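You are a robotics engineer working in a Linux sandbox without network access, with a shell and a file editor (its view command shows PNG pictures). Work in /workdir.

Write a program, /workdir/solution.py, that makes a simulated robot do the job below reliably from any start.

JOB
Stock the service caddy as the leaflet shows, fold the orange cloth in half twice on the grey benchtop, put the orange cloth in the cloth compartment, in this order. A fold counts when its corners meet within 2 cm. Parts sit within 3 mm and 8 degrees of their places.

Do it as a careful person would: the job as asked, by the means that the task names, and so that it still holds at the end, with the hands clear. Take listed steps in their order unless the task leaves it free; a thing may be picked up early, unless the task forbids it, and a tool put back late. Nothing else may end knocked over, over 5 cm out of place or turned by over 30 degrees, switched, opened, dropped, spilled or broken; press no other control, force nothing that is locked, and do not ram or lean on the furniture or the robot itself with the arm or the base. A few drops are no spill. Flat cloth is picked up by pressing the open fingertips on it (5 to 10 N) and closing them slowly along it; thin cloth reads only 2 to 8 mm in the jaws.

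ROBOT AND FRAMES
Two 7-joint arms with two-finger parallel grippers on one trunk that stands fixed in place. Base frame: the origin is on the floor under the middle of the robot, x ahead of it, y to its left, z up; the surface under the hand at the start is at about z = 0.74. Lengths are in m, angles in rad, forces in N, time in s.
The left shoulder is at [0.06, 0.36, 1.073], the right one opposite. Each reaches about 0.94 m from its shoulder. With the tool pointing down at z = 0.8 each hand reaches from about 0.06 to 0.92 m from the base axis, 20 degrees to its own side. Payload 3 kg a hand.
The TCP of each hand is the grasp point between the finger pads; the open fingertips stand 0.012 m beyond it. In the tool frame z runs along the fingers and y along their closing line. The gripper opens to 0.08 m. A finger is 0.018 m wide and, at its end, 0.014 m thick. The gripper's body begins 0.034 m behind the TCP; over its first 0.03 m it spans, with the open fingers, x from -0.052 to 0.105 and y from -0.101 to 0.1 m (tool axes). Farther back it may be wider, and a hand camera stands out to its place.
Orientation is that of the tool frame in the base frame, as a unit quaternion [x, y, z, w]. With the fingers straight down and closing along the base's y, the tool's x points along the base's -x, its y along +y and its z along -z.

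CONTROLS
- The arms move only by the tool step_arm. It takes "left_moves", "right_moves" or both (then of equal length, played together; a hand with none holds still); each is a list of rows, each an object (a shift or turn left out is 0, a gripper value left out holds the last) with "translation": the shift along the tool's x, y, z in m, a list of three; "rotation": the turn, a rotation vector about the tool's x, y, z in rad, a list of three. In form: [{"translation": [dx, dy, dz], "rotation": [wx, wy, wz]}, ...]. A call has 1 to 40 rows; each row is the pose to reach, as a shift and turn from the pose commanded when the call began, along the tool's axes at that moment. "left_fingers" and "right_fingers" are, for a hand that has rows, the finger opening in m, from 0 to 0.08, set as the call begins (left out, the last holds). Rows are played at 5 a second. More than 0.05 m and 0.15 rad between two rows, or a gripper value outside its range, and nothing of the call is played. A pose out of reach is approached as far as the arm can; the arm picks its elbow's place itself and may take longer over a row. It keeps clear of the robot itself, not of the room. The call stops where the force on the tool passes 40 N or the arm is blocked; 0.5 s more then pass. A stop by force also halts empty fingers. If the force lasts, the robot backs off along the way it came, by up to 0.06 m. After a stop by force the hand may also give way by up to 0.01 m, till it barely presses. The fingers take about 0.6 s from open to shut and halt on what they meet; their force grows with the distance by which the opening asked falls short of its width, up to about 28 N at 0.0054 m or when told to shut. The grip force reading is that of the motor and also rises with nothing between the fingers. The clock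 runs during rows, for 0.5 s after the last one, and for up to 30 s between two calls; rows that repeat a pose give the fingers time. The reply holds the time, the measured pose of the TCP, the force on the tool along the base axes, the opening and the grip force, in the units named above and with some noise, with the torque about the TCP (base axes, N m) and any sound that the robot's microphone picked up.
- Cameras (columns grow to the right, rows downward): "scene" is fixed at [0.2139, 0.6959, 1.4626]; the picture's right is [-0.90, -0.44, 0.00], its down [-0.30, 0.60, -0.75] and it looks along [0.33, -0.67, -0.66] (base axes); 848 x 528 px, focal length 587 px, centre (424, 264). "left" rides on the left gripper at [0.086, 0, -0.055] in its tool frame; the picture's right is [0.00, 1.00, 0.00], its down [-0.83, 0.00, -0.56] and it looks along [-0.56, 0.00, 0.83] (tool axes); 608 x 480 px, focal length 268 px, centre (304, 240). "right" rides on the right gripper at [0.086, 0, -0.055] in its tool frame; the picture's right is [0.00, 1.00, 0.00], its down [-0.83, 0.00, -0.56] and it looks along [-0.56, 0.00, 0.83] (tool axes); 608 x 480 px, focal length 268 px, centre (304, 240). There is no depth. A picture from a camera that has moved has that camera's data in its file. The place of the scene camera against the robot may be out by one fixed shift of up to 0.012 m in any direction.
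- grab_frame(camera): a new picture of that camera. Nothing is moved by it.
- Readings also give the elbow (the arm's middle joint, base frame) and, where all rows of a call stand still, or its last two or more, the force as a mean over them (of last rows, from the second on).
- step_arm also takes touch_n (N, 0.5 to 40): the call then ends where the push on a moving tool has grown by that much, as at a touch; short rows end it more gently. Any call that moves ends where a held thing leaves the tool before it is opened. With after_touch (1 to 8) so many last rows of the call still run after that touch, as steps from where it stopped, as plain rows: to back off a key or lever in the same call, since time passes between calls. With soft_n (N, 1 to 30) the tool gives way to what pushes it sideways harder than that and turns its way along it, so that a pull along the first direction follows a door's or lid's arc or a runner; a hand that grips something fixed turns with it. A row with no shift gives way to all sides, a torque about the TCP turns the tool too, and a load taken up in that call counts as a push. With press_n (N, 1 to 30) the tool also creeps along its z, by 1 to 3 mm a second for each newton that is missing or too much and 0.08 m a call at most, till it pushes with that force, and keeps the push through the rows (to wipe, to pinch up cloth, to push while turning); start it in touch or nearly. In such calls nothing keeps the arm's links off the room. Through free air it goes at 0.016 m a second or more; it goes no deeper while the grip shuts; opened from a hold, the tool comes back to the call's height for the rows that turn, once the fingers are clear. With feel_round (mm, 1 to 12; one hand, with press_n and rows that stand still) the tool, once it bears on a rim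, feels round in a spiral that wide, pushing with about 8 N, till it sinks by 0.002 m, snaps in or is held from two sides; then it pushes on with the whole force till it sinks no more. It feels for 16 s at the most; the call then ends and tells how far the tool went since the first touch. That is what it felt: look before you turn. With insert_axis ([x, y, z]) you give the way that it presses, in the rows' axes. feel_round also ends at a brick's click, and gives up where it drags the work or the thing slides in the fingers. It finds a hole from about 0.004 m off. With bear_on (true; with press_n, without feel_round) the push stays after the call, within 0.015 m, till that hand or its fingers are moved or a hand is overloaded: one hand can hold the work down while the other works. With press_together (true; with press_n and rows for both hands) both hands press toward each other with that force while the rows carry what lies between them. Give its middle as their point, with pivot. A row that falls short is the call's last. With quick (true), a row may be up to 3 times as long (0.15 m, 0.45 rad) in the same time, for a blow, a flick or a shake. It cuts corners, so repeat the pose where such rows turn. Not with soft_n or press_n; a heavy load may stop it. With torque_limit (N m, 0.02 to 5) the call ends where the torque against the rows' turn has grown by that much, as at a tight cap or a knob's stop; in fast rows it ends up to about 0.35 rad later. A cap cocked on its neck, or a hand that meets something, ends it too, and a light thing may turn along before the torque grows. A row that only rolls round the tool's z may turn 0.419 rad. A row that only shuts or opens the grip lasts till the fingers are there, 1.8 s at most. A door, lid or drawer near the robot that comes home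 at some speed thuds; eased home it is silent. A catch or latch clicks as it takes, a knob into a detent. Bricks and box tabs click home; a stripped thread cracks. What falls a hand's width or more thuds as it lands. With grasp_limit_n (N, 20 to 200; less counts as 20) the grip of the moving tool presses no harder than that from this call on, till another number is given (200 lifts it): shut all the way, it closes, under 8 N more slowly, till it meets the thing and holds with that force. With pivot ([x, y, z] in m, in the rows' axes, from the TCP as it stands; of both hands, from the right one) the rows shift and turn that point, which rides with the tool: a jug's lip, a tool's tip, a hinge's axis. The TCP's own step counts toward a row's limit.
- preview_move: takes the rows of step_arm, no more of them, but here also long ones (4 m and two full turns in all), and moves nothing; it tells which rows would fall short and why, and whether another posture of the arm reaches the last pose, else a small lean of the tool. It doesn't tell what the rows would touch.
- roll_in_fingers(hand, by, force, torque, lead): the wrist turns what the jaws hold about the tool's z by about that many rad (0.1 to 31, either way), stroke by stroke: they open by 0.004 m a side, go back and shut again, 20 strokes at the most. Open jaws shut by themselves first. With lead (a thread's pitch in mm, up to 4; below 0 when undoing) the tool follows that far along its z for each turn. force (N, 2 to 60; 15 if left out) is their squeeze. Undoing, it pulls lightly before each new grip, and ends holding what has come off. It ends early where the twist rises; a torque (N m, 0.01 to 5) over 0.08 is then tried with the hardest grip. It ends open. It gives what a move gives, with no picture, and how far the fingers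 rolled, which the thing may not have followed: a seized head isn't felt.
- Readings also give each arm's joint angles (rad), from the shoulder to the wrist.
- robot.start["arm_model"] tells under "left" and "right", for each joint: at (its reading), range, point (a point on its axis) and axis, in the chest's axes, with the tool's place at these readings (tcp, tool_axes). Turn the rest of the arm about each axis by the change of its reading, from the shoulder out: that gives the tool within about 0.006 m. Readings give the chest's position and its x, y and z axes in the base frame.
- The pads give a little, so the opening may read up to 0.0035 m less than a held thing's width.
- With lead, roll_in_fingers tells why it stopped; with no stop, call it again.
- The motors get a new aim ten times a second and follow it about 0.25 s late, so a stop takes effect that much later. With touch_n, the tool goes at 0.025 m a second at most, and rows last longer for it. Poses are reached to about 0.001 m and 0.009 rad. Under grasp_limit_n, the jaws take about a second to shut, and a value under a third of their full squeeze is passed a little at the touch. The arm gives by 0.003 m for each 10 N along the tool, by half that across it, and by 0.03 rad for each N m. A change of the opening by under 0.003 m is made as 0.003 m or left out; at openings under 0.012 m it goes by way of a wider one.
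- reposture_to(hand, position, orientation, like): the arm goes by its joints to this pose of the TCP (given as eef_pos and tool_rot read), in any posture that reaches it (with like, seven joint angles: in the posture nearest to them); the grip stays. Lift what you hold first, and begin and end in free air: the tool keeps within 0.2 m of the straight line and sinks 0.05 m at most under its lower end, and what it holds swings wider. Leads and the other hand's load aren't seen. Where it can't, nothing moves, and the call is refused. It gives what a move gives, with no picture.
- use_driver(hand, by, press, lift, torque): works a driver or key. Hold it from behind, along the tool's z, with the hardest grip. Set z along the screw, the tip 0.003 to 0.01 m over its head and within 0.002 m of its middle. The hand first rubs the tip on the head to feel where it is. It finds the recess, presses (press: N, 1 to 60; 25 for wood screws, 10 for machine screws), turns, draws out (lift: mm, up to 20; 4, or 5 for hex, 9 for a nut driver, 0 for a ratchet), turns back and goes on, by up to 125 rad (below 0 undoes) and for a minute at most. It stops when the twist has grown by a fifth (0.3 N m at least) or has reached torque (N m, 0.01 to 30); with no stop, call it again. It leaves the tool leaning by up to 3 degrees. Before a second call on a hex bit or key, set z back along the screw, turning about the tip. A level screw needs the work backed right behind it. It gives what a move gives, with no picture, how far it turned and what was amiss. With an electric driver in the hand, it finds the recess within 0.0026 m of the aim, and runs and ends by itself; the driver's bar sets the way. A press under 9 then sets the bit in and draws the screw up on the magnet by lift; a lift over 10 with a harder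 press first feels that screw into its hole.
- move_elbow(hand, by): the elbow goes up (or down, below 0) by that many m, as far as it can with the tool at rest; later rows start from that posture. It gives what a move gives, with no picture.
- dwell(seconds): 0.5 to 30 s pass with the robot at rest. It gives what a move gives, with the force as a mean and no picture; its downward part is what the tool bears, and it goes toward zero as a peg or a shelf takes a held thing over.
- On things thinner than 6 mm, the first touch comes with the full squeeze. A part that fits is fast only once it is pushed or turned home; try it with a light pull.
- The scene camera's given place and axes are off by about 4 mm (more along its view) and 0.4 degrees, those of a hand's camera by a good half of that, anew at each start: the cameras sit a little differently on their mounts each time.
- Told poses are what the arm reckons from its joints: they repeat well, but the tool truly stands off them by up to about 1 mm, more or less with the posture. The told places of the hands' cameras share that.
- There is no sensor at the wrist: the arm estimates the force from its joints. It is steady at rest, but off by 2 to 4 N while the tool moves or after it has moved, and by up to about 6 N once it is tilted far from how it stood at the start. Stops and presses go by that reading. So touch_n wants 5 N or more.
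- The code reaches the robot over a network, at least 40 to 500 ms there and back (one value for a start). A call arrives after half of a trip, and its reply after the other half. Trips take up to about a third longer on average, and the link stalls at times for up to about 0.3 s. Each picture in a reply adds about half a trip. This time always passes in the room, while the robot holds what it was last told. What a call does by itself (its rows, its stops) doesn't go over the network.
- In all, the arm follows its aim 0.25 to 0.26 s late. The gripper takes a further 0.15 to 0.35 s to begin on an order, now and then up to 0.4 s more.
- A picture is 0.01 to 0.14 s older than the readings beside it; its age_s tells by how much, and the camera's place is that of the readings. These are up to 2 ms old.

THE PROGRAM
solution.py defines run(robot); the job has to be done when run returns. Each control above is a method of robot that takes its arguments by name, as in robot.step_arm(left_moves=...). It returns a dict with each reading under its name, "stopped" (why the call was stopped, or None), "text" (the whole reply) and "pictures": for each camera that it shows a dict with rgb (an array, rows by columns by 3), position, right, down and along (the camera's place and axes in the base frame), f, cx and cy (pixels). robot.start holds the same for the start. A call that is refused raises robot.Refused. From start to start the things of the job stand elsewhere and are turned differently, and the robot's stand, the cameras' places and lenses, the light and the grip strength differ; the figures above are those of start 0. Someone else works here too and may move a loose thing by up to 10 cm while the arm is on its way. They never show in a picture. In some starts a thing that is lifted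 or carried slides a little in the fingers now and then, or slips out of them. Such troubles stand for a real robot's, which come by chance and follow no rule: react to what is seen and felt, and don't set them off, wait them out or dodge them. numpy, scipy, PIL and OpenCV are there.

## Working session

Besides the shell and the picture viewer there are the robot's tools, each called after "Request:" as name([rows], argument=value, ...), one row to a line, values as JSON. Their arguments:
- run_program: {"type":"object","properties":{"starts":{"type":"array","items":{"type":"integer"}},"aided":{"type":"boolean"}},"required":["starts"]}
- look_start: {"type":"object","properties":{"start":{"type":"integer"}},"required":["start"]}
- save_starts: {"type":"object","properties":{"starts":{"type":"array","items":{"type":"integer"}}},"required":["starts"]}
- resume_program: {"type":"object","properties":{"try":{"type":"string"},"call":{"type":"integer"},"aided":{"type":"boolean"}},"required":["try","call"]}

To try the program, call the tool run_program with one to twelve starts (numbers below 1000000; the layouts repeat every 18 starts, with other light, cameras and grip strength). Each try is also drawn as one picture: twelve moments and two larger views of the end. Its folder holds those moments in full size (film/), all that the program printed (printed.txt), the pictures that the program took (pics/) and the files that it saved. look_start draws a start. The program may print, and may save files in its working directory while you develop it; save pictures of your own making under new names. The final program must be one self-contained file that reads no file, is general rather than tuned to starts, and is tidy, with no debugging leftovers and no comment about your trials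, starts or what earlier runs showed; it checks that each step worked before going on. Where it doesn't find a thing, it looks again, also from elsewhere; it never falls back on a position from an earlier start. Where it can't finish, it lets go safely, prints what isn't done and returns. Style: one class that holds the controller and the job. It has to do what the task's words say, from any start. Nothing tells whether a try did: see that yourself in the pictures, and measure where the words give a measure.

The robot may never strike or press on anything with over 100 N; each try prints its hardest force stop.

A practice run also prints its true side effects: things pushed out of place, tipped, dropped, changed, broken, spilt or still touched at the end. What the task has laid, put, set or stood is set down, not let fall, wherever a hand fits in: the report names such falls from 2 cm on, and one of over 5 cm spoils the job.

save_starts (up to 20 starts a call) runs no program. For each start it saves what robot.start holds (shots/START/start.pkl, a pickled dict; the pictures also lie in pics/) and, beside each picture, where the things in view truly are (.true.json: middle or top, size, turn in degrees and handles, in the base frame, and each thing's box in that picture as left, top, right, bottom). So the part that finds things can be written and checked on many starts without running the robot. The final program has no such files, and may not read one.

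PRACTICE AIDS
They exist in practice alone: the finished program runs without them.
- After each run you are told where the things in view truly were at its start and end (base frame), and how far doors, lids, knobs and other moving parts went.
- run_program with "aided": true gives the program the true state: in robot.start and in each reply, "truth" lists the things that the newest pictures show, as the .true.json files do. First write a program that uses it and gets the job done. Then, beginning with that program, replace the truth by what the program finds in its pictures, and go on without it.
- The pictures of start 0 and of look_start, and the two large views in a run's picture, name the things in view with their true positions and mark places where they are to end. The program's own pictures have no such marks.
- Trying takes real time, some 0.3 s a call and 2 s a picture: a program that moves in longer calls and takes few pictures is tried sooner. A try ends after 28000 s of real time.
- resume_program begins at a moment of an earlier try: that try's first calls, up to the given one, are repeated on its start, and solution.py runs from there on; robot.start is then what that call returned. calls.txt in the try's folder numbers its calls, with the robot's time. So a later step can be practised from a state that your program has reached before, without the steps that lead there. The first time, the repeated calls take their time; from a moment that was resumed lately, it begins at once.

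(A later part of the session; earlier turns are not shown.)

Request:
run_program(starts=[100,101,102,103,104,105,106,107,108,109,110,111], aided=false)

```text
start 100: the program ran to its end; ended at 725 s after 334 calls; force stops 1, the hardest at 40 N; side effects: none; picture: runs/084_start100/film.png
truly, at the start (base frame, m): white cleaner bottle middle [0.418, 0.068, 0.776], turned -57.0 degrees; black battery pack middle [0.577, 0.17, 0.769], turned -145.0 degrees; brown oil bottle middle [0.678, 0.138, 0.77], turned 38.0 degrees; yellow grease pot middle [0.59, 0.093, 0.76], turned -32.0 degrees; purple fuse box middle [0.56, -0.02, 0.76], turned -122.0 degrees; blue servo tester middle [0.338, -0.058, 0.767], turned 153.0 degrees; red horn box middle [0.49, 0.117, 0.761], turned 26.0 degrees; orange cloth middle [0.378, -0.168, 0.762], its own corners [[0.452, -0.082, 0.741], [0.427, -0.194, 0.741], [0.329, -0.185, 0.743], [0.379, -0.097, 0.751]], 21% lying open; grey benchtop top [0.543, -0.175, 0.74], turned -90.0 degrees; cloth compartment top [0.396, -0.453, 0.744], turned -90.0 degrees; service caddy leaflet middle [0.736, -0.137, 0.873], turned -89.0 degrees; service caddy middle [0.455, -0.453, 0.752], turned -90.0 degrees
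truly, at the end (base frame, m): white cleaner bottle middle [0.583, -0.381, 0.78], turned 3.0 degrees; black battery pack middle [0.583, -0.428, 0.773], turned -89.0 degrees; green screw tube middle [0.583, -0.476, 0.773], turned -75.0 degrees; brown oil bottle middle [0.584, -0.523, 0.774], turned 95.0 degrees; yellow grease pot middle [0.521, -0.382, 0.764], turned 12.0 degrees; purple fuse box middle [0.521, -0.429, 0.764], turned -90.0 degrees; blue servo tester middle [0.521, -0.475, 0.771], turned -90.0 degrees; red horn box middle [0.522, -0.523, 0.765], turned 90.0 degrees; orange cloth middle [0.39, -0.451, 0.747], its own corners [[0.327, -0.382, 0.76], [0.325, -0.377, 0.745], [0.321, -0.38, 0.745], [0.323, -0.382, 0.755]], 27% lying open; grey benchtop top [0.543, -0.175, 0.74], turned -90.0 degrees; cloth compartment top [0.396, -0.453, 0.744], turned -90.0 degrees; service caddy middle [0.455, -0.453, 0.752], turned -90.0 degrees; teal t-shirt middle [0.455, -0.821, 0.779], its own corners (two of the hem, then the upper outer ends) [[0.451, -0.902, 0.746], [0.433, -0.826, 0.745], [0.554, -0.804, 0.745], [0.382, -0.882, 0.747]], the middle of its top edge [0.508, -0.729, 0.746], 17% lying open; white basket middle [0.465, -0.83, 0.78], turned 0.0 degrees
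truly, parts that move: door lever turns from 0 (shut) to 40 (open) degrees: -0 at the start, -0 to -0 on the way, -0 at the end
At 637 s the cloth's corners are seen 2 mm apart.
At 722 s the cloth's corners are seen 0 mm apart.
The caddy is stocked and the folded cloth lies in its compartment.

start 101: the program ran to its end; ended at 4086 s after 1624 calls; force stops 9, the hardest at 40 N; side effects: none; picture: runs/084_start101/film.png
truly, at the start (base frame, m): white cleaner bottle middle [0.336, 0.195, 0.776], turned -133.0 degrees; black battery pack middle [0.467, 0.154, 0.769], turned -7.0 degrees; green screw tube middle [0.438, 0.024, 0.769], turned 7.0 degrees; brown oil bottle middle [0.311, -0.088, 0.77], turned -82.0 degrees; yellow grease pot middle [0.307, 0.105, 0.76], turned 24.0 degrees; purple fuse box middle [0.32, 0.011, 0.76], turned 21.0 degrees; blue servo tester middle [0.574, 0.022, 0.767], turned -24.0 degrees; red horn box middle [0.484, -0.008, 0.761], turned -6.0 degrees; orange cloth middle [0.446, -0.164, 0.759], its own corners [[0.549, -0.145, 0.741], [0.473, -0.221, 0.741], [0.388, -0.185, 0.771], [0.467, -0.096, 0.759]], 23% lying open; grey benchtop top [0.543, -0.175, 0.74], turned -90.0 degrees; cloth compartment top [0.396, -0.453, 0.744], turned -90.0 degrees; service caddy leaflet middle [0.736, -0.067, 0.873], turned -90.0 degrees; service caddy middle [0.455, -0.453, 0.752], turned -90.0 degrees
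truly, at the end (base frame, m): white cleaner bottle middle [0.584, -0.384, 0.78], turned -81.0 degrees; black battery pack middle [0.584, -0.43, 0.773], turned 90.0 degrees; green screw tube middle [0.584, -0.478, 0.773], turned 85.0 degrees; brown oil bottle middle [0.584, -0.524, 0.774], turned -11.0 degrees; yellow grease pot middle [0.522, -0.383, 0.764], turned 34.0 degrees; purple fuse box middle [0.522, -0.43, 0.764], turned 90.0 degrees; blue servo tester middle [0.522, -0.477, 0.771], turned 91.0 degrees; red horn box middle [0.522, -0.524, 0.765], turned 90.0 degrees; orange cloth middle [0.391, -0.452, 0.747], its own corners [[0.318, -0.382, 0.75], [0.339, -0.397, 0.746], [0.328, -0.377, 0.758], [0.324, -0.381, 0.75]], 26% lying open; grey benchtop top [0.543, -0.175, 0.74], turned -90.0 degrees; cloth compartment top [0.396, -0.453, 0.744], turned -90.0 degrees; service caddy middle [0.456, -0.453, 0.752], turned -90.0 degrees; teal t-shirt middle [0.455, -0.821, 0.779], its own corners (two of the hem, then the upper outer ends) [[0.451, -0.902, 0.746], [0.433, -0.826, 0.745], [0.554, -0.804, 0.745], [0.382, -0.882, 0.747]], the middle of its top edge [0.508, -0.729, 0.746], 17% lying open; white basket middle [0.465, -0.83, 0.78], turned 0.0 degrees
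truly, parts that move: door lever turns from 0 (shut) to 40 (open) degrees: -0 at the start, -0 to -0 on the way, -0 at the end
At 517 s the cloth's corners are seen 12 mm apart.
At 600 s the cloth's corners are seen 23 mm apart.
At 843 s the cloth's corners are seen 12 mm apart.
At 924 s the cloth's corners are seen 24 mm apart.
At 1322 s the cloth's corners are seen 20 mm apart.
At 2096 s the cloth's corners are seen 24 mm apart.
At 3603 s the cloth's corners are seen 16 mm apart.
At 3686 s the cloth's corners are seen 23 mm apart.
At 4002 s the cloth's corners are seen 17 mm apart.
At 4082 s the cloth's corners are seen 19 mm apart.
The caddy is stocked and the folded cloth lies in its compartment.

start 102: the program ran to its end; ended at 3028 s after 1231 calls; force stops 12, the hardest at 40 N; side effects: none; picture: runs/084_start102/film.png
truly, at the start (base frame, m): white cleaner bottle middle [0.38, 0.059, 0.776], turned 60.0 degrees; black battery pack middle [0.579, 0.038, 0.769], turned 19.0 degrees; green screw tube middle [0.327, 0.048, 0.769], turned 25.0 degrees; brown oil bottle middle [0.337, -0.136, 0.77], turned -127.0 degrees; yellow grease pot middle [0.705, 0.097, 0.76], turned -39.0 degrees; purple fuse box middle [0.455, 0.07, 0.76], turned 64.0 degrees; blue servo tester middle [0.364, -0.023, 0.767], turned -97.0 degrees; red horn box middle [0.589, 0.171, 0.761], turned -106.0 degrees; orange cloth middle [0.467, -0.157, 0.76], its own corners [[0.568, -0.165, 0.742], [0.515, -0.214, 0.741], [0.387, -0.186, 0.741], [0.484, -0.073, 0.741]], 24% lying open; grey benchtop top [0.543, -0.225, 0.74], turned -90.0 degrees; cloth compartment top [0.396, -0.503, 0.744], turned -90.0 degrees; service caddy middle [0.455, -0.503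, 0.752], turned -90.0 degrees; service caddy leaflet middle [0.736, -0.19, 0.873], turned -91.0 degrees
truly, at the end (base frame, m): white cleaner bottle middle [0.583, -0.432, 0.78], turned 119.0 degrees; black battery pack middle [0.584, -0.478, 0.773], turned 90.0 degrees; green screw tube middle [0.584, -0.525, 0.773], turned 82.0 degrees; brown oil bottle middle [0.584, -0.573, 0.774], turned -60.0 degrees; yellow grease pot middle [0.521, -0.431, 0.764], turned -10.0 degrees; purple fuse box middle [0.522, -0.478, 0.764], turned 90.0 degrees; blue servo tester middle [0.522, -0.526, 0.771], turned -89.0 degrees; red horn box middle [0.522, -0.572, 0.765], turned -90.0 degrees; orange cloth middle [0.389, -0.495, 0.747], its own corners [[0.324, -0.421, 0.755], [0.338, -0.435, 0.747], [0.318, -0.424, 0.751], [0.319, -0.427, 0.751]], 26% lying open; grey benchtop top [0.543, -0.225, 0.74], turned -90.0 degrees; cloth compartment top [0.396, -0.502, 0.744], turned -90.0 degrees; service caddy middle [0.456, -0.502, 0.752], turned -90.0 degrees; teal t-shirt middle [0.455, -0.871, 0.779], its own corners (two of the hem, then the upper outer ends) [[0.451, -0.952, 0.746], [0.433, -0.876, 0.745], [0.554, -0.854, 0.745], [0.382, -0.932, 0.747]], the middle of its top edge [0.508, -0.779, 0.746], 17% lying open; white basket middle [0.465, -0.88, 0.78], turned 0.0 degrees
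truly, parts that move: door lever turns from 0 (shut) to 40 (open) degrees: -0 at the start, -0 to -0 on the way, -0 at the end
At 1638 s the cloth's corners are seen 10 mm apart.
At 1718 s the cloth's corners are seen 20 mm apart.
At 2009 s the cloth's corners are seen 16 mm apart.
At 2089 s the cloth's corners are seen 21 mm apart.
At 2507 s the cloth's corners are seen 9 mm apart.
At 2942 s the cloth's corners are seen 8 mm apart.
At 3024 s the cloth's corners are seen 16 mm apart.
The caddy is stocked and the folded cloth lies in its compartment.

start 103: the program ran to its end; ended at 1569 s after 666 calls; force stops 5, the hardest at 40 N; side effects: none; picture: runs/084_start103/film.png
truly, at the start (base frame, m): white cleaner bottle middle [0.524, 0.124, 0.776], turned 32.0 degrees; black battery pack middle [0.442, 0.254, 0.769], turned -33.0 degrees; green screw tube middle [0.736, 0.278, 0.769], turned -114.0 degrees; brown oil bottle middle [0.641, 0.257, 0.77], turned -160.0 degrees; yellow grease pot middle [0.655, 0.166, 0.76], turned -95.0 degrees; purple fuse box middle [0.478, 0.174, 0.76], turned -76.0 degrees; blue servo tester middle [0.686, 0.095, 0.767], turned -151.0 degrees; red horn box middle [0.459, 0.068, 0.761], turned 132.0 degrees; orange cloth middle [0.525, -0.131, 0.755], its own corners [[0.613, -0.072, 0.742], [0.577, -0.158, 0.741], [0.498, -0.189, 0.741], [0.435, -0.054, 0.741]], 32% lying open; grey benchtop top [0.693, -0.075, 0.74], turned -90.0 degrees; cloth compartment top [0.546, -0.353, 0.744], turned -90.0 degrees; service caddy middle [0.605, -0.353, 0.752], turned -90.0 degrees; service caddy leaflet middle [0.883, 0.003, 0.873], turned -89.0 degrees
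truly, at the end (base frame, m): white cleaner bottle middle [0.732, -0.283, 0.78], turned 95.0 degrees; black battery pack middle [0.733, -0.33, 0.773], turned 90.0 degrees; green screw tube middle [0.732, -0.377, 0.773], turned -63.0 degrees; brown oil bottle middle [0.732, -0.425, 0.774], turned 2.0 degrees; yellow grease pot middle [0.67, -0.283, 0.764], turned -80.0 degrees; purple fuse box middle [0.671, -0.329, 0.764], turned -90.0 degrees; blue servo tester middle [0.67, -0.377, 0.771], turned -90.0 degrees; red horn box middle [0.67, -0.424, 0.765], turned -90.0 degrees; orange cloth middle [0.545, -0.352, 0.747], its own corners [[0.474, -0.277, 0.749], [0.486, -0.278, 0.745], [0.483, -0.281, 0.757], [0.481, -0.28, 0.756]], 26% lying open; grey benchtop top [0.693, -0.075, 0.74], turned -90.0 degrees; cloth compartment top [0.545, -0.353, 0.744], turned -90.0 degrees; service caddy middle [0.604, -0.353, 0.752], turned -90.0 degrees; teal t-shirt middle [0.605, -0.721, 0.779], its own corners (two of the hem, then the upper outer ends) [[0.601, -0.801, 0.746], [0.583, -0.726, 0.745], [0.704, -0.704, 0.745], [0.532, -0.782, 0.747]], the middle of its top edge [0.658, -0.629, 0.746], 17% lying open; white basket middle [0.615, -0.73, 0.78], turned 0.0 degrees
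At 1481 s the cloth's corners are seen 6 mm apart.
At 1565 s the cloth's corners are seen 5 mm apart.
The caddy is stocked and the folded cloth lies in its compartment.

start 104: the program ran to its end; ended at 7221 s after 2785 calls; force stops 27, the hardest at 40 N; side effects: none; picture: runs/084_start104/film.png
truly, at the start (base frame, m): white cleaner bottle middle [0.476, 0.104, 0.776], turned -54.0 degrees; black battery pack middle [0.368, 0.134, 0.769], turned -161.0 degrees; green screw tube middle [0.488, 0.059, 0.769], turned -1.0 degrees; brown oil bottle middle [0.299, 0.126, 0.77], turned -2.0 degrees; yellow grease pot middle [0.381, -0.027, 0.76], turned -87.0 degrees; purple fuse box middle [0.32, -0.047, 0.76], turned 45.0 degrees; blue servo tester middle [0.569, 0.179, 0.767], turned 94.0 degrees; red horn box middle [0.561, 0.111, 0.761], turned -123.0 degrees; orange cloth middle [0.359, -0.193, 0.758], its own corners [[0.442, -0.164, 0.742], [0.387, -0.232, 0.741], [0.307, -0.224, 0.753], [0.371, -0.137, 0.741]], 21% lying open; grey benchtop top [0.543, -0.175, 0.74], turned -90.0 degrees; cloth compartment top [0.396, -0.453, 0.744], turned -90.0 degrees; service caddy middle [0.455, -0.453, 0.752], turned -90.0 degrees; service caddy leaflet middle [0.697, -0.092, 0.873], turned -88.0 degrees
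truly, at the end (base frame, m): white cleaner bottle middle [0.583, -0.381, 0.78], turned -37.0 degrees; black battery pack middle [0.583, -0.428, 0.773], turned -90.0 degrees; green screw tube middle [0.583, -0.476, 0.773], turned 63.0 degrees; brown oil bottle middle [0.584, -0.522, 0.774], turned 50.0 degrees; yellow grease pot middle [0.521, -0.381, 0.764], turned -70.0 degrees; purple fuse box middle [0.521, -0.429, 0.764], turned 89.0 degrees; blue servo tester middle [0.521, -0.475, 0.771], turned 90.0 degrees; red horn box middle [0.522, -0.523, 0.765], turned -90.0 degrees; orange cloth middle [0.506, 0.016, 0.748], its own corners [[0.532, -0.191, 0.749], [0.444, 0.005, 0.745], [0.539, 0.211, 0.741], [0.437, 0.012, 0.74]], 29% lying open; grey benchtop top [0.543, -0.175, 0.74], turned -90.0 degrees; cloth compartment top [0.396, -0.452, 0.744], turned -90.0 degrees; service caddy middle [0.455, -0.452, 0.752], turned -90.0 degrees; teal t-shirt middle [0.455, -0.821, 0.779], its own corners (two of the hem, then the upper outer ends) [[0.451, -0.902, 0.746], [0.433, -0.826, 0.745], [0.554, -0.804, 0.745], [0.382, -0.882, 0.747]], the middle of its top edge [0.508, -0.729, 0.746], 17% lying open; white basket middle [0.465, -0.83, 0.78], turned 0.0 degrees
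truly, parts that move: door lever turns from 0 (shut) to 40 (open) degrees: -0 at the start, -0 to -0 on the way, -0 at the end
At 493 s the cloth's corners are seen 17 mm apart.
At 1534 s the cloth's corners are seen 21 mm apart.
At 3598 s the cloth's corners are seen 7 mm apart.
At 6151 s the cloth's corners are seen 15 mm apart.
Stopped: the cloth could not be folded and stowed. Not done: fold the cloth twice and put it in its compartment.

start 105: the program ran to its end; ended at 1086 s after 480 calls; force stops 0; side effects: none; picture: runs/084_start105/film.png
truly, at the start (base frame, m): white cleaner bottle middle [0.314, 0.112, 0.776], turned 168.0 degrees; black battery pack middle [0.349, 0.032, 0.769], turned 47.0 degrees; green screw tube middle [0.527, 0.233, 0.769], turned -10.0 degrees; brown oil bottle middle [0.449, 0.154, 0.77], turned 178.0 degrees; yellow grease pot middle [0.59, 0.277, 0.76], turned -130.0 degrees; purple fuse box middle [0.684, 0.246, 0.76], turned -55.0 degrees; blue servo tester middle [0.475, 0.284, 0.767], turned -95.0 degrees; red horn box middle [0.519, 0.112, 0.761], turned -47.0 degrees; orange cloth middle [0.504, -0.031, 0.754], its own corners [[0.571, 0.043, 0.741], [0.53, -0.069, 0.741], [0.458, -0.056, 0.778], [0.56, 0.014, 0.742]], 24% lying open; grey benchtop top [0.543, -0.075, 0.74], turned -90.0 degrees; cloth compartment top [0.396, -0.353, 0.744], turned -90.0 degrees; service caddy leaflet middle [0.722, -0.013, 0.873], turned -91.0 degrees; service caddy middle [0.455, -0.353, 0.752], turned -90.0 degrees
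truly, at the end (base frame, m): white cleaner bottle middle [0.583, -0.281, 0.78], turned -139.0 degrees; black battery pack middle [0.583, -0.328, 0.773], turned 91.0 degrees; green screw tube middle [0.584, -0.375, 0.773], turned 50.0 degrees; brown oil bottle middle [0.584, -0.422, 0.774], turned -124.0 degrees; yellow grease pot middle [0.522, -0.282, 0.764], turned -152.0 degrees; purple fuse box middle [0.521, -0.328, 0.764], turned 90.0 degrees; blue servo tester middle [0.521, -0.375, 0.771], turned -90.0 degrees; red horn box middle [0.521, -0.422, 0.765], turned 90.0 degrees; orange cloth middle [0.389, -0.348, 0.747], its own corners [[0.326, -0.274, 0.757], [0.32, -0.28, 0.75], [0.319, -0.278, 0.746], [0.326, -0.275, 0.745]], 27% lying open; grey benchtop top [0.543, -0.075, 0.74], turned -90.0 degrees; cloth compartment top [0.396, -0.352, 0.744], turned -90.0 degrees; service caddy middle [0.455, -0.352, 0.752], turned -90.0 degrees; teal t-shirt middle [0.455, -0.721, 0.779], its own corners (two of the hem, then the upper outer ends) [[0.451, -0.802, 0.746], [0.433, -0.726, 0.745], [0.554, -0.704, 0.745], [0.382, -0.782, 0.747]], the middle of its top edge [0.508, -0.629, 0.746], 17% lying open; white basket middle [0.465, -0.73, 0.78], turned 0.0 degrees
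At 519 s the cloth's corners are seen 10 mm apart.
At 1000 s the cloth's corners are seen 12 mm apart.
At 1082 s the cloth's corners are seen 16 mm apart.
The caddy is stocked and the folded cloth lies in its compartment.

start 106: the program ran to its end; ended at 2331 s after 936 calls; force stops 2, the hardest at 40 N; side effects: none; picture: runs/084_start106/film.png
truly, at the start (base frame, m): white cleaner bottle middle [0.777, 0.244, 0.776], turned 81.0 degrees; black battery pack middle [0.719, 0.025, 0.769], turned 140.0 degrees; green screw tube middle [0.602, 0.112, 0.769], turned -13.0 degrees; brown oil bottle middle [0.569, 0.244, 0.77], turned 129.0 degrees; yellow grease pot middle [0.889, 0.235, 0.76], turned -57.0 degrees; purple fuse box middle [0.487, 0.254, 0.76], turned 45.0 degrees; blue servo tester middle [0.482, 0.171, 0.767], turned 153.0 degrees; red horn box middle [0.571, 0.182, 0.761], turned 55.0 degrees; orange cloth middle [0.578, -0.039, 0.757], its own corners [[0.685, -0.031, 0.743], [0.628, -0.085, 0.741], [0.532, -0.07, 0.741], [0.58, 0.049, 0.743]], 26% lying open; grey benchtop top [0.692, -0.075, 0.74], turned -90.0 degrees; cloth compartment top [0.546, -0.353, 0.744], turned -90.0 degrees; service caddy middle [0.605, -0.353, 0.752], turned -90.0 degrees; service caddy leaflet middle [0.857, -0.018, 0.873], turned -88.0 degrees
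truly, at the end (base frame, m): white cleaner bottle middle [0.73, -0.268, 0.78], turned 133.0 degrees; black battery pack middle [0.731, -0.315, 0.773], turned -89.0 degrees; green screw tube middle [0.732, -0.362, 0.773], turned 53.0 degrees; brown oil bottle middle [0.733, -0.409, 0.774], turned -146.0 degrees; yellow grease pot middle [0.667, -0.27, 0.764], turned -1.0 degrees; purple fuse box middle [0.669, -0.316, 0.764], turned 91.0 degrees; blue servo tester middle [0.67, -0.363, 0.771], turned 90.0 degrees; red horn box middle [0.67, -0.41, 0.765], turned 91.0 degrees; orange cloth middle [0.544, -0.341, 0.747], its own corners [[0.476, -0.267, 0.75], [0.482, -0.267, 0.745], [0.481, -0.266, 0.758], [0.478, -0.272, 0.755]], 26% lying open; grey benchtop top [0.692, -0.075, 0.74], turned -90.0 degrees; cloth compartment top [0.544, -0.342, 0.744], turned -89.0 degrees; service caddy middle [0.603, -0.341, 0.752], turned -89.0 degrees; teal t-shirt middle [0.605, -0.721, 0.779], its own corners (two of the hem, then the upper outer ends) [[0.6, -0.802, 0.746], [0.582, -0.726, 0.745], [0.703, -0.705, 0.745], [0.532, -0.782, 0.747]], the middle of its top edge [0.658, -0.629, 0.746], 17% lying open; white basket middle [0.615, -0.73, 0.78], turned 0.0 degrees
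At 1437 s the cloth's corners are seen 17 mm apart.
At 2235 s the cloth's corners are seen 7 mm apart.
At 2327 s the cloth's corners are seen 16 mm apart.
The caddy is stocked and the folded cloth lies in its compartment.

start 107: the program ran to its end; ended at 1140 s after 514 calls; force stops 0; side effects: none; picture: runs/084_start107/film.png
truly, at the start (base frame, m): white cleaner bottle middle [0.703, 0.238, 0.776], turned -40.0 degrees; black battery pack middle [0.556, 0.091, 0.769], turned 62.0 degrees; green screw tube middle [0.508, 0.196, 0.769], turned 67.0 degrees; brown oil bottle middle [0.56, 0.314, 0.77], turned 122.0 degrees; yellow grease pot middle [0.766, 0.261, 0.76], turned -78.0 degrees; purple fuse box middle [0.531, 0.146, 0.76], turned -118.0 degrees; blue servo tester middle [0.714, 0.047, 0.767], turned -60.0 degrees; red horn box middle [0.694, 0.126, 0.761], turned 161.0 degrees; orange cloth middle [0.509, -0.018, 0.755], its own corners [[0.628, -0.036, 0.741], [0.552, -0.079, 0.741], [0.472, -0.027, 0.741], [0.493, 0.09, 0.749]], 31% lying open; grey benchtop top [0.693, -0.075, 0.74], turned -90.0 degrees; cloth compartment top [0.546, -0.353, 0.744], turned -90.0 degrees; service caddy middle [0.605, -0.353, 0.752], turned -90.0 degrees; service caddy leaflet middle [0.881, -0.025, 0.873], turned -90.0 degrees
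truly, at the end (base frame, m): white cleaner bottle middle [0.733, -0.286, 0.78], turned 12.0 degrees; black battery pack middle [0.733, -0.333, 0.773], turned 90.0 degrees; green screw tube middle [0.733, -0.38, 0.773], turned 81.0 degrees; brown oil bottle middle [0.733, -0.427, 0.774], turned 171.0 degrees; yellow grease pot middle [0.671, -0.286, 0.764], turned -72.0 degrees; purple fuse box middle [0.672, -0.333, 0.764], turned -90.0 degrees; blue servo tester middle [0.671, -0.379, 0.771], turned 90.0 degrees; red horn box middle [0.672, -0.427, 0.765], turned -90.0 degrees; orange cloth middle [0.545, -0.346, 0.746], its own corners [[0.48, -0.274, 0.745], [0.478, -0.272, 0.745], [0.475, -0.274, 0.747], [0.482, -0.273, 0.747]], 26% lying open; grey benchtop top [0.693, -0.075, 0.74], turned -90.0 degrees; cloth compartment top [0.546, -0.356, 0.744], turned -90.0 degrees; service caddy middle [0.605, -0.356, 0.752], turned -90.0 degrees; teal t-shirt middle [0.605, -0.721, 0.779], its own corners (two of the hem, then the upper outer ends) [[0.601, -0.801, 0.746], [0.583, -0.726, 0.745], [0.704, -0.704, 0.745], [0.532, -0.782, 0.747]], the middle of its top edge [0.658, -0.629, 0.746], 17% lying open; white basket middle [0.615, -0.73, 0.78], turned 0.0 degrees
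At 593 s the cloth's corners are seen 10 mm apart.
At 1047 s the cloth's corners are seen 6 mm apart.
At 1136 s the cloth's corners are seen 4 mm apart.
The caddy is stocked and the folded cloth lies in its compartment.

start 108: the program ran to its end; ended at 4784 s after 1820 calls; force stops 5, the hardest at 40 N; side effects: none; picture: runs/084_start108/film.png
truly, at the start (base frame, m): white cleaner bottle middle [0.739, 0.281, 0.776], turned -87.0 degrees; black battery pack middle [0.481, 0.226, 0.769], turned -85.0 degrees; green screw tube middle [0.579, 0.274, 0.769], turned -154.0 degrees; brown oil bottle middle [0.428, 0.224, 0.77], turned -32.0 degrees; yellow grease pot middle [0.646, 0.203, 0.76], turned 83.0 degrees; purple fuse box middle [0.45, 0.021, 0.76], turned -17.0 degrees; blue servo tester middle [0.528, 0.068, 0.767], turned 132.0 degrees; red horn box middle [0.642, 0.092, 0.761], turned 133.0 degrees; orange cloth middle [0.563, -0.093, 0.757], its own corners [[0.652, -0.069, 0.741], [0.584, -0.129, 0.74], [0.512, -0.116, 0.777], [0.596, -0.027, 0.746]], 22% lying open; grey benchtop top [0.642, -0.075, 0.74], turned -90.0 degrees; cloth compartment top [0.496, -0.353, 0.744], turned -90.0 degrees; service caddy middle [0.555, -0.353, 0.752], turned -90.0 degrees; service caddy leaflet middle [0.8, -0.012, 0.873], turned -92.0 degrees
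truly, at the end (base frame, m): white cleaner bottle middle [0.683, -0.282, 0.78], turned -26.0 degrees; black battery pack middle [0.683, -0.328, 0.773], turned -90.0 degrees; green screw tube middle [0.683, -0.376, 0.773], turned -106.0 degrees; brown oil bottle middle [0.683, -0.423, 0.774], turned 30.0 degrees; yellow grease pot middle [0.621, -0.282, 0.764], turned 89.0 degrees; purple fuse box middle [0.621, -0.329, 0.764], turned 90.0 degrees; blue servo tester middle [0.621, -0.376, 0.771], turned -90.0 degrees; red horn box middle [0.621, -0.423, 0.765], turned -89.0 degrees; orange cloth middle [0.489, -0.353, 0.748], its own corners [[0.427, -0.277, 0.757], [0.419, -0.286, 0.756], [0.423, -0.285, 0.747], [0.422, -0.284, 0.744]], 26% lying open; grey benchtop top [0.642, -0.075, 0.74], turned -90.0 degrees; cloth compartment top [0.496, -0.353, 0.744], turned -90.0 degrees; service caddy middle [0.555, -0.353, 0.752], turned -90.0 degrees; teal t-shirt middle [0.555, -0.721, 0.779], its own corners (two of the hem, then the upper outer ends) [[0.55, -0.802, 0.746], [0.532, -0.726, 0.745], [0.653, -0.705, 0.745], [0.482, -0.782, 0.747]], the middle of its top edge [0.608, -0.629, 0.746], 17% lying open; white basket middle [0.565, -0.73, 0.78], turned 0.0 degrees
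At 582 s the cloth's corners are seen 7 mm apart.
At 1629 s the cloth's corners are seen 23 mm apart.
At 2095 s the cloth's corners are seen 21 mm apart.
At 2432 s the cloth's corners are seen 24 mm apart.
At 2883 s the cloth's corners are seen 11 mm apart.
At 2970 s the cloth's corners are seen 21 mm apart.
At 3277 s the cloth's corners are seen 8 mm apart.
At 3364 s the cloth's corners are seen 23 mm apart.
At 4049 s the cloth's corners are seen 20 mm apart.
At 4693 s the cloth's corners are seen 10 mm apart.
At 4780 s the cloth's corners are seen 18 mm apart.
The caddy is stocked and the folded cloth lies in its compartment.

start 109: the program ran to its end; ended at 1439 s after 612 calls; force stops 3, the hardest at 40 N; side effects: none; picture: runs/084_start109/film.png
truly, at the start (base frame, m): white cleaner bottle middle [0.459, 0.33, 0.776], turned 22.0 degrees; black battery pack middle [0.608, 0.089, 0.769], turned -7.0 degrees; green screw tube middle [0.844, 0.235, 0.769], turned 165.0 degrees; brown oil bottle middle [0.642, 0.3, 0.77], turned 80.0 degrees; yellow grease pot middle [0.79, 0.235, 0.76], turned -88.0 degrees; purple fuse box middle [0.491, 0.055, 0.76], turned -73.0 degrees; blue servo tester middle [0.677, 0.07, 0.767], turned -146.0 degrees; red horn box middle [0.649, 0.13, 0.761], turned -15.0 degrees; orange cloth middle [0.601, -0.024, 0.759], its own corners [[0.705, -0.006, 0.743], [0.648, -0.066, 0.741], [0.545, -0.014, 0.741], [0.658, 0.035, 0.756]], 24% lying open; grey benchtop top [0.693, -0.075, 0.74], turned -90.0 degrees; cloth compartment top [0.546, -0.353, 0.744], turned -90.0 degrees; service caddy middle [0.605, -0.353, 0.752], turned -90.0 degrees
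truly, at the end (base frame, m): white cleaner bottle middle [0.732, -0.284, 0.78], turned 71.0 degrees; black battery pack middle [0.732, -0.331, 0.773], turned 90.0 degrees; green screw tube middle [0.733, -0.379, 0.773], turned -113.0 degrees; brown oil bottle middle [0.732, -0.426, 0.774], turned 174.0 degrees; yellow grease pot middle [0.67, -0.283, 0.764], turned -79.0 degrees; purple fuse box middle [0.67, -0.331, 0.764], turned -90.0 degrees; blue servo tester middle [0.67, -0.377, 0.771], turned -90.0 degrees; red horn box middle [0.67, -0.425, 0.765], turned 90.0 degrees; orange cloth middle [0.544, -0.342, 0.748], its own corners [[0.471, -0.269, 0.749], [0.482, -0.271, 0.756], [0.479, -0.27, 0.758], [0.49, -0.266, 0.747]], 26% lying open; grey benchtop top [0.693, -0.075, 0.74], turned -90.0 degrees; cloth compartment top [0.545, -0.354, 0.744], turned -90.0 degrees; service caddy middle [0.604, -0.354, 0.752], turned -90.0 degrees; teal t-shirt middle [0.605, -0.721, 0.779], its own corners (two of the hem, then the upper outer ends) [[0.601, -0.801, 0.746], [0.583, -0.726, 0.745], [0.704, -0.704, 0.745], [0.532, -0.782, 0.747]], the middle of its top edge [0.658, -0.629, 0.746], 17% lying open; white basket middle [0.615, -0.73, 0.78], turned 0.0 degrees
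At 1342 s the cloth's corners are seen 13 mm apart.
At 1436 s the cloth's corners are seen 11 mm apart.
The caddy is stocked and the folded cloth lies in its compartment.

start 110: the program ran to its end; ended at 1605 s after 676 calls; force stops 15, the hardest at 40 N; side effects: none; picture: runs/084_start110/film.png
truly, at the start (base frame, m): white cleaner bottle middle [0.696, 0.245, 0.776], turned 138.0 degrees; black battery pack middle [0.511, 0.242, 0.769], turned 169.0 degrees; green screw tube middle [0.355, 0.042, 0.769], turned -119.0 degrees; brown oil bottle middle [0.385, 0.148, 0.77], turned 63.0 degrees; yellow grease pot middle [0.623, 0.245, 0.76], turned 83.0 degrees; purple fuse box middle [0.318, 0.204, 0.76], turned 102.0 degrees; blue servo tester middle [0.418, 0.062, 0.767], turned 125.0 degrees; red horn box middle [0.446, 0.188, 0.761], turned 44.0 degrees; orange cloth middle [0.41, -0.131, 0.758], its own corners [[0.507, -0.075, 0.741], [0.454, -0.155, 0.741], [0.361, -0.137, 0.765], [0.436, -0.07, 0.761]], 23% lying open; grey benchtop top [0.542, -0.125, 0.74], turned -90.0 degrees; cloth compartment top [0.396, -0.403, 0.744], turned -90.0 degrees; service caddy leaflet middle [0.652, -0.067, 0.873], turned -91.0 degrees; service caddy middle [0.455, -0.403, 0.752], turned -90.0 degrees
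truly, at the end (base frame, m): white cleaner bottle middle [0.583, -0.331, 0.78], turned -147.0 degrees; black battery pack middle [0.582, -0.378, 0.773], turned -91.0 degrees; green screw tube middle [0.581, -0.426, 0.773], turned -62.0 degrees; brown oil bottle middle [0.58, -0.473, 0.774], turned 117.0 degrees; yellow grease pot middle [0.52, -0.331, 0.764], turned 11.0 degrees; purple fuse box middle [0.52, -0.378, 0.764], turned 89.0 degrees; blue servo tester middle [0.518, -0.424, 0.771], turned -91.0 degrees; red horn box middle [0.518, -0.472, 0.765], turned 89.0 degrees; orange cloth middle [0.393, -0.392, 0.747], its own corners [[0.333, -0.316, 0.751], [0.335, -0.321, 0.753], [0.323, -0.321, 0.752], [0.329, -0.319, 0.752]], 26% lying open; grey benchtop top [0.542, -0.125, 0.74], turned -90.0 degrees; cloth compartment top [0.394, -0.398, 0.744], turned -91.0 degrees; service caddy middle [0.453, -0.399, 0.752], turned -91.0 degrees; teal t-shirt middle [0.455, -0.771, 0.779], its own corners (two of the hem, then the upper outer ends) [[0.45, -0.852, 0.746], [0.432, -0.776, 0.745], [0.553, -0.755, 0.745], [0.382, -0.832, 0.747]], the middle of its top edge [0.508, -0.679, 0.746], 17% lying open; white basket middle [0.465, -0.78, 0.78], turned 0.0 degrees
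truly, parts that move: door lever turns from 0 (shut) to 40 (open) degrees: -0 at the start, -0 to -0 on the way, -0 at the end
At 1061 s the cloth's corners are seen 18 mm apart.
At 1517 s the cloth's corners are seen 10 mm apart.
At 1602 s the cloth's corners are seen 7 mm apart.
The caddy is stocked and the folded cloth lies in its compartment.

start 111: the program ran to its end; ended at 2215 s after 807 calls; force stops 5, the hardest at 40 N; side effects: none; picture: runs/084_start111/film.png
truly, at the start (base frame, m): white cleaner bottle middle [0.561, 0.076, 0.776], turned -81.0 degrees; black battery pack middle [0.639, 0.124, 0.769], turned -73.0 degrees; green screw tube middle [0.499, 0.112, 0.769], turned -136.0 degrees; brown oil bottle middle [0.42, 0.155, 0.77], turned 130.0 degrees; yellow grease pot middle [0.674, 0.217, 0.76], turned 134.0 degrees; purple fuse box middle [0.406, 0.246, 0.76], turned 25.0 degrees; blue servo tester middle [0.403, -0.012, 0.767], turned 49.0 degrees; red horn box middle [0.558, 0.161, 0.761], turned -144.0 degrees; orange cloth middle [0.413, -0.062, 0.762], its own corners [[0.515, -0.057, 0.741], [0.438, -0.114, 0.741], [0.381, -0.102, 0.741], [0.415, 0.014, 0.746]], 24% lying open; grey benchtop top [0.593, -0.125, 0.74], turned -90.0 degrees; cloth compartment top [0.446, -0.403, 0.744], turned -90.0 degrees; service caddy middle [0.505, -0.403, 0.752], turned -90.0 degrees; service caddy leaflet middle [0.777, -0.063, 0.873], turned -92.0 degrees
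truly, at the end (base frame, m): white cleaner bottle middle [0.631, -0.33, 0.78], turned -16.0 degrees; black battery pack middle [0.631, -0.377, 0.773], turned -91.0 degrees; green screw tube middle [0.63, -0.425, 0.773], turned -76.0 degrees; brown oil bottle middle [0.63, -0.472, 0.774], turned -173.0 degrees; yellow grease pot middle [0.569, -0.33, 0.764], turned 141.0 degrees; purple fuse box middle [0.57, -0.377, 0.764], turned 89.0 degrees; blue servo tester middle [0.569, -0.424, 0.771], turned 89.0 degrees; red horn box middle [0.569, -0.471, 0.765], turned -91.0 degrees; orange cloth middle [0.438, -0.395, 0.747], its own corners [[0.374, -0.323, 0.751], [0.369, -0.324, 0.751], [0.367, -0.321, 0.748], [0.38, -0.321, 0.745]], 26% lying open; grey benchtop top [0.593, -0.125, 0.74], turned -90.0 degrees; cloth compartment top [0.443, -0.399, 0.744], turned -91.0 degrees; service caddy middle [0.503, -0.4, 0.752], turned -91.0 degrees; teal t-shirt middle [0.505, -0.771, 0.779], its own corners (two of the hem, then the upper outer ends) [[0.501, -0.852, 0.746], [0.483, -0.776, 0.745], [0.604, -0.754, 0.745], [0.432, -0.832, 0.747]], the middle of its top edge [0.558, -0.679, 0.746], 17% lying open; white basket middle [0.515, -0.78, 0.78], turned 0.0 degrees
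At 757 s the cloth's corners are seen 9 mm apart.
At 2117 s the cloth's corners are seen 2 mm apart.
At 2211 s the cloth's corners are seen 5 mm apart.
The caddy is stocked and the folded cloth lies in its compartment.
```

```bash
cd /workdir; cmp solution.py /tmp/solution_084.py && echo same; python3 - <<'E'
import numpy as np
from scipy.spatial.distance import cdist
C={100:[[0.327,-0.382,0.76],[0.325,-0.377,0.745],[0.321,-0.38,0.745],[0.323,-0.382,0.755]],
101:[[0.318,-0.382,0.75],[0.339,-0.397,0.746],[0.328,-0.377,0.758],[0.324,-0.381,0.75]],
102:[[0.324,-0.421,0.755],[0.338,-0.435,0.747],[0.318,-0.424,0.751],[0.319,-0.427,0.751]],
103:[[0.474,-0.277,0.749],[0.486,-0.278,0.745],[0.483,-0.281,0.757],[0.481,-0.28,0.756]],
105:[[0.326,-0.274,0.757],[0.32,-0.28,0.75],[0.319,-0.278,0.746],[0.326,-0.275,0.745]],
106:[[0.476,-0.267,0.75],[0.482,-0.267,0.745],[0.481,-0.266,0.758],[0.478,-0.272,0.755]],
107:[[0.48,-0.274,0.745],[0.478,-0.272,0.745],[0.475,-0.274,0.747],[0.482,-0.273,0.747]],
108:[[0.427,-0.277,0.757],[0.419,-0.286,0.756],[0.423,-0.285,0.747],[0.422,-0.284,0.744]],
109:[[0.471,-0.269,0.749],[0.482,-0.271,0.756],[0.479,-0.27,0.758],[0.49,-0.266,0.747]],
110:[[0.333,-0.316,0.751],[0.335,-0.321,0.753],[0.323,-0.321,0.752],[0.329,-0.319,0.752]],
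111:[[0.374,-0.323,0.751],[0.369,-0.324,0.751],[0.367,-0.321,0.748],[0.38,-0.321,0.745]]}
for k,c in C.items(): print(k,round(1e3*cdist(c,c).max(),1))
# parts against their sockets, by the caddy's true end place
S=np.array([(x,y) for x in (.128,.066) for y in (.0702,.0234,-.0234,-.0702)])
P={100:((.455,-.453,-90),[.583,-.381,.583,-.428,.583,-.476,.584,-.523,.521,-.382,.521,-.429,.521,-.475,.522,-.523]),
101:((.456,-.453,-90),[.584,-.384,.584,-.43,.584,-.478,.584,-.524,.522,-.383,.522,-.43,.522,-.477,.522,-.524]),
102:((.456,-.502,-90),[.583,-.432,.584,-.478,.584,-.525,.584,-.573,.521,-.431,.522,-.478,.522,-.526,.522,-.572]),
103:((.604,-.353,-90),[.732,-.283,.733,-.33,.732,-.377,.732,-.425,.67,-.283,.671,-.329,.67,-.377,.67,-.424]),
104:((.455,-.452,-90),[.583,-.381,.583,-.428,.583,-.476,.584,-.522,.521,-.381,.521,-.429,.521,-.475,.522,-.523]),
105:((.455,-.352,-90),[.583,-.281,.583,-.328,.584,-.375,.584,-.422,.522,-.282,.521,-.328,.521,-.375,.521,-.422]),
106:((.603,-.341,-89),[.73,-.268,.731,-.315,.732,-.362,.733,-.409,.667,-.27,.669,-.316,.67,-.363,.67,-.41]),
107:((.605,-.356,-90),[.733,-.286,.733,-.333,.733,-.38,.733,-.427,.671,-.286,.672,-.333,.671,-.379,.672,-.427]),
108:((.555,-.353,-90),[.683,-.282,.683,-.328,.683,-.376,.683,-.423,.621,-.282,.621,-.329,.621,-.376,.621,-.423]),
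109:((.604,-.354,-90),[.732,-.284,.732,-.331,.733,-.379,.732,-.426,.67,-.283,.67,-.331,.67,-.377,.67,-.425]),
110:((.453,-.399,-91),[.583,-.331,.582,-.378,.581,-.426,.58,-.473,.52,-.331,.52,-.378,.518,-.424,.518,-.472]),
111:((.503,-.4,-91),[.631,-.33,.631,-.377,.63,-.425,.63,-.472,.569,-.33,.57,-.377,.569,-.424,.569,-.471])}
for k,((x,y,a),p) in P.items():
    t=np.radians(a+90); R=np.array([[np.cos(t),-np.sin(t)],[np.sin(t),np.cos(t)]]); print(k,'parts',round(1e3*np.linalg.norm(S@R.T+[x,y]-np.reshape(p,(8,2)),axis=1).max(),1),end='; ')
E
python3 - <<'E'
import cv2,numpy as np
ims=[cv2.resize(cv2.imread(f'/workdir/runs/084_start{s}/film.png')[600:],(640,200),interpolation=cv2.INTER_AREA) for s in range(100,112)]
cv2.imwrite('/tmp/a.png',np.vstack([np.hstack(ims[i:i+2]) for i in range(0,12,2)]))
E
```

```text
same
100 16.3
101 26.1
102 23.2
103 12.7
105 13.6
106 13.1
107 7.1
108 15.6
109 19.3
110 12.0
111 13.3
100 parts 1.8; 101 parts 1.6; 102 parts 1.3; 103 parts 1.8; 104 parts 1.3; 105 parts 1.1; 106 parts 0.8; 107 parts 1.3; 108 parts 1.6; 109 parts 1.9; 110 parts 1.7; 111 parts 2.4; 
```

View /tmp/a.png

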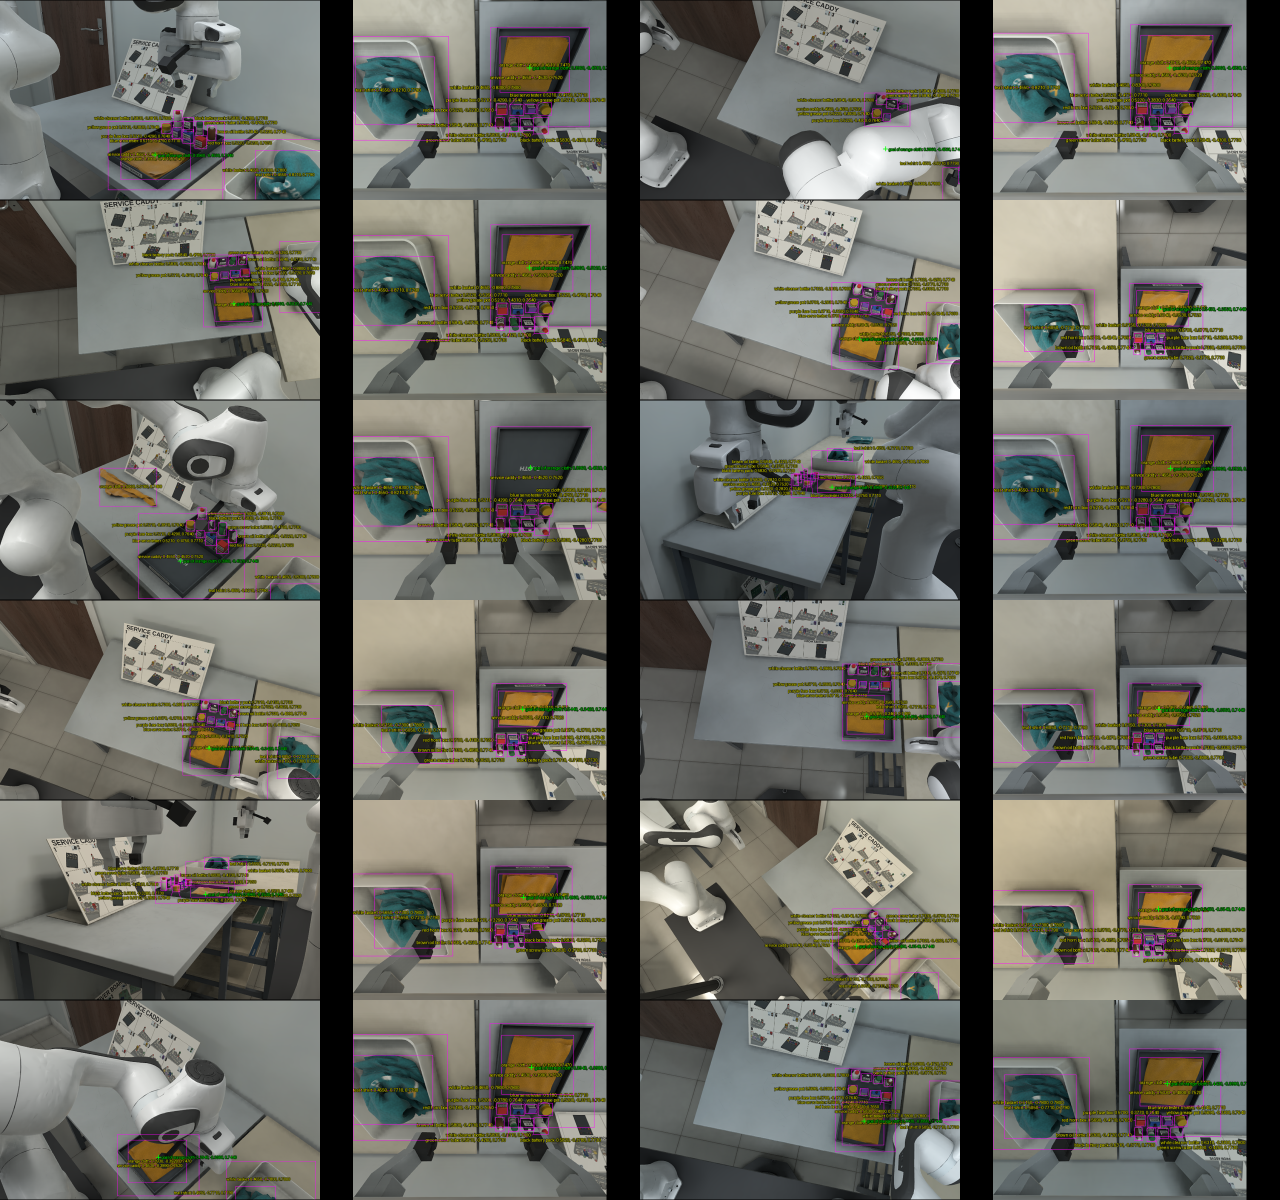

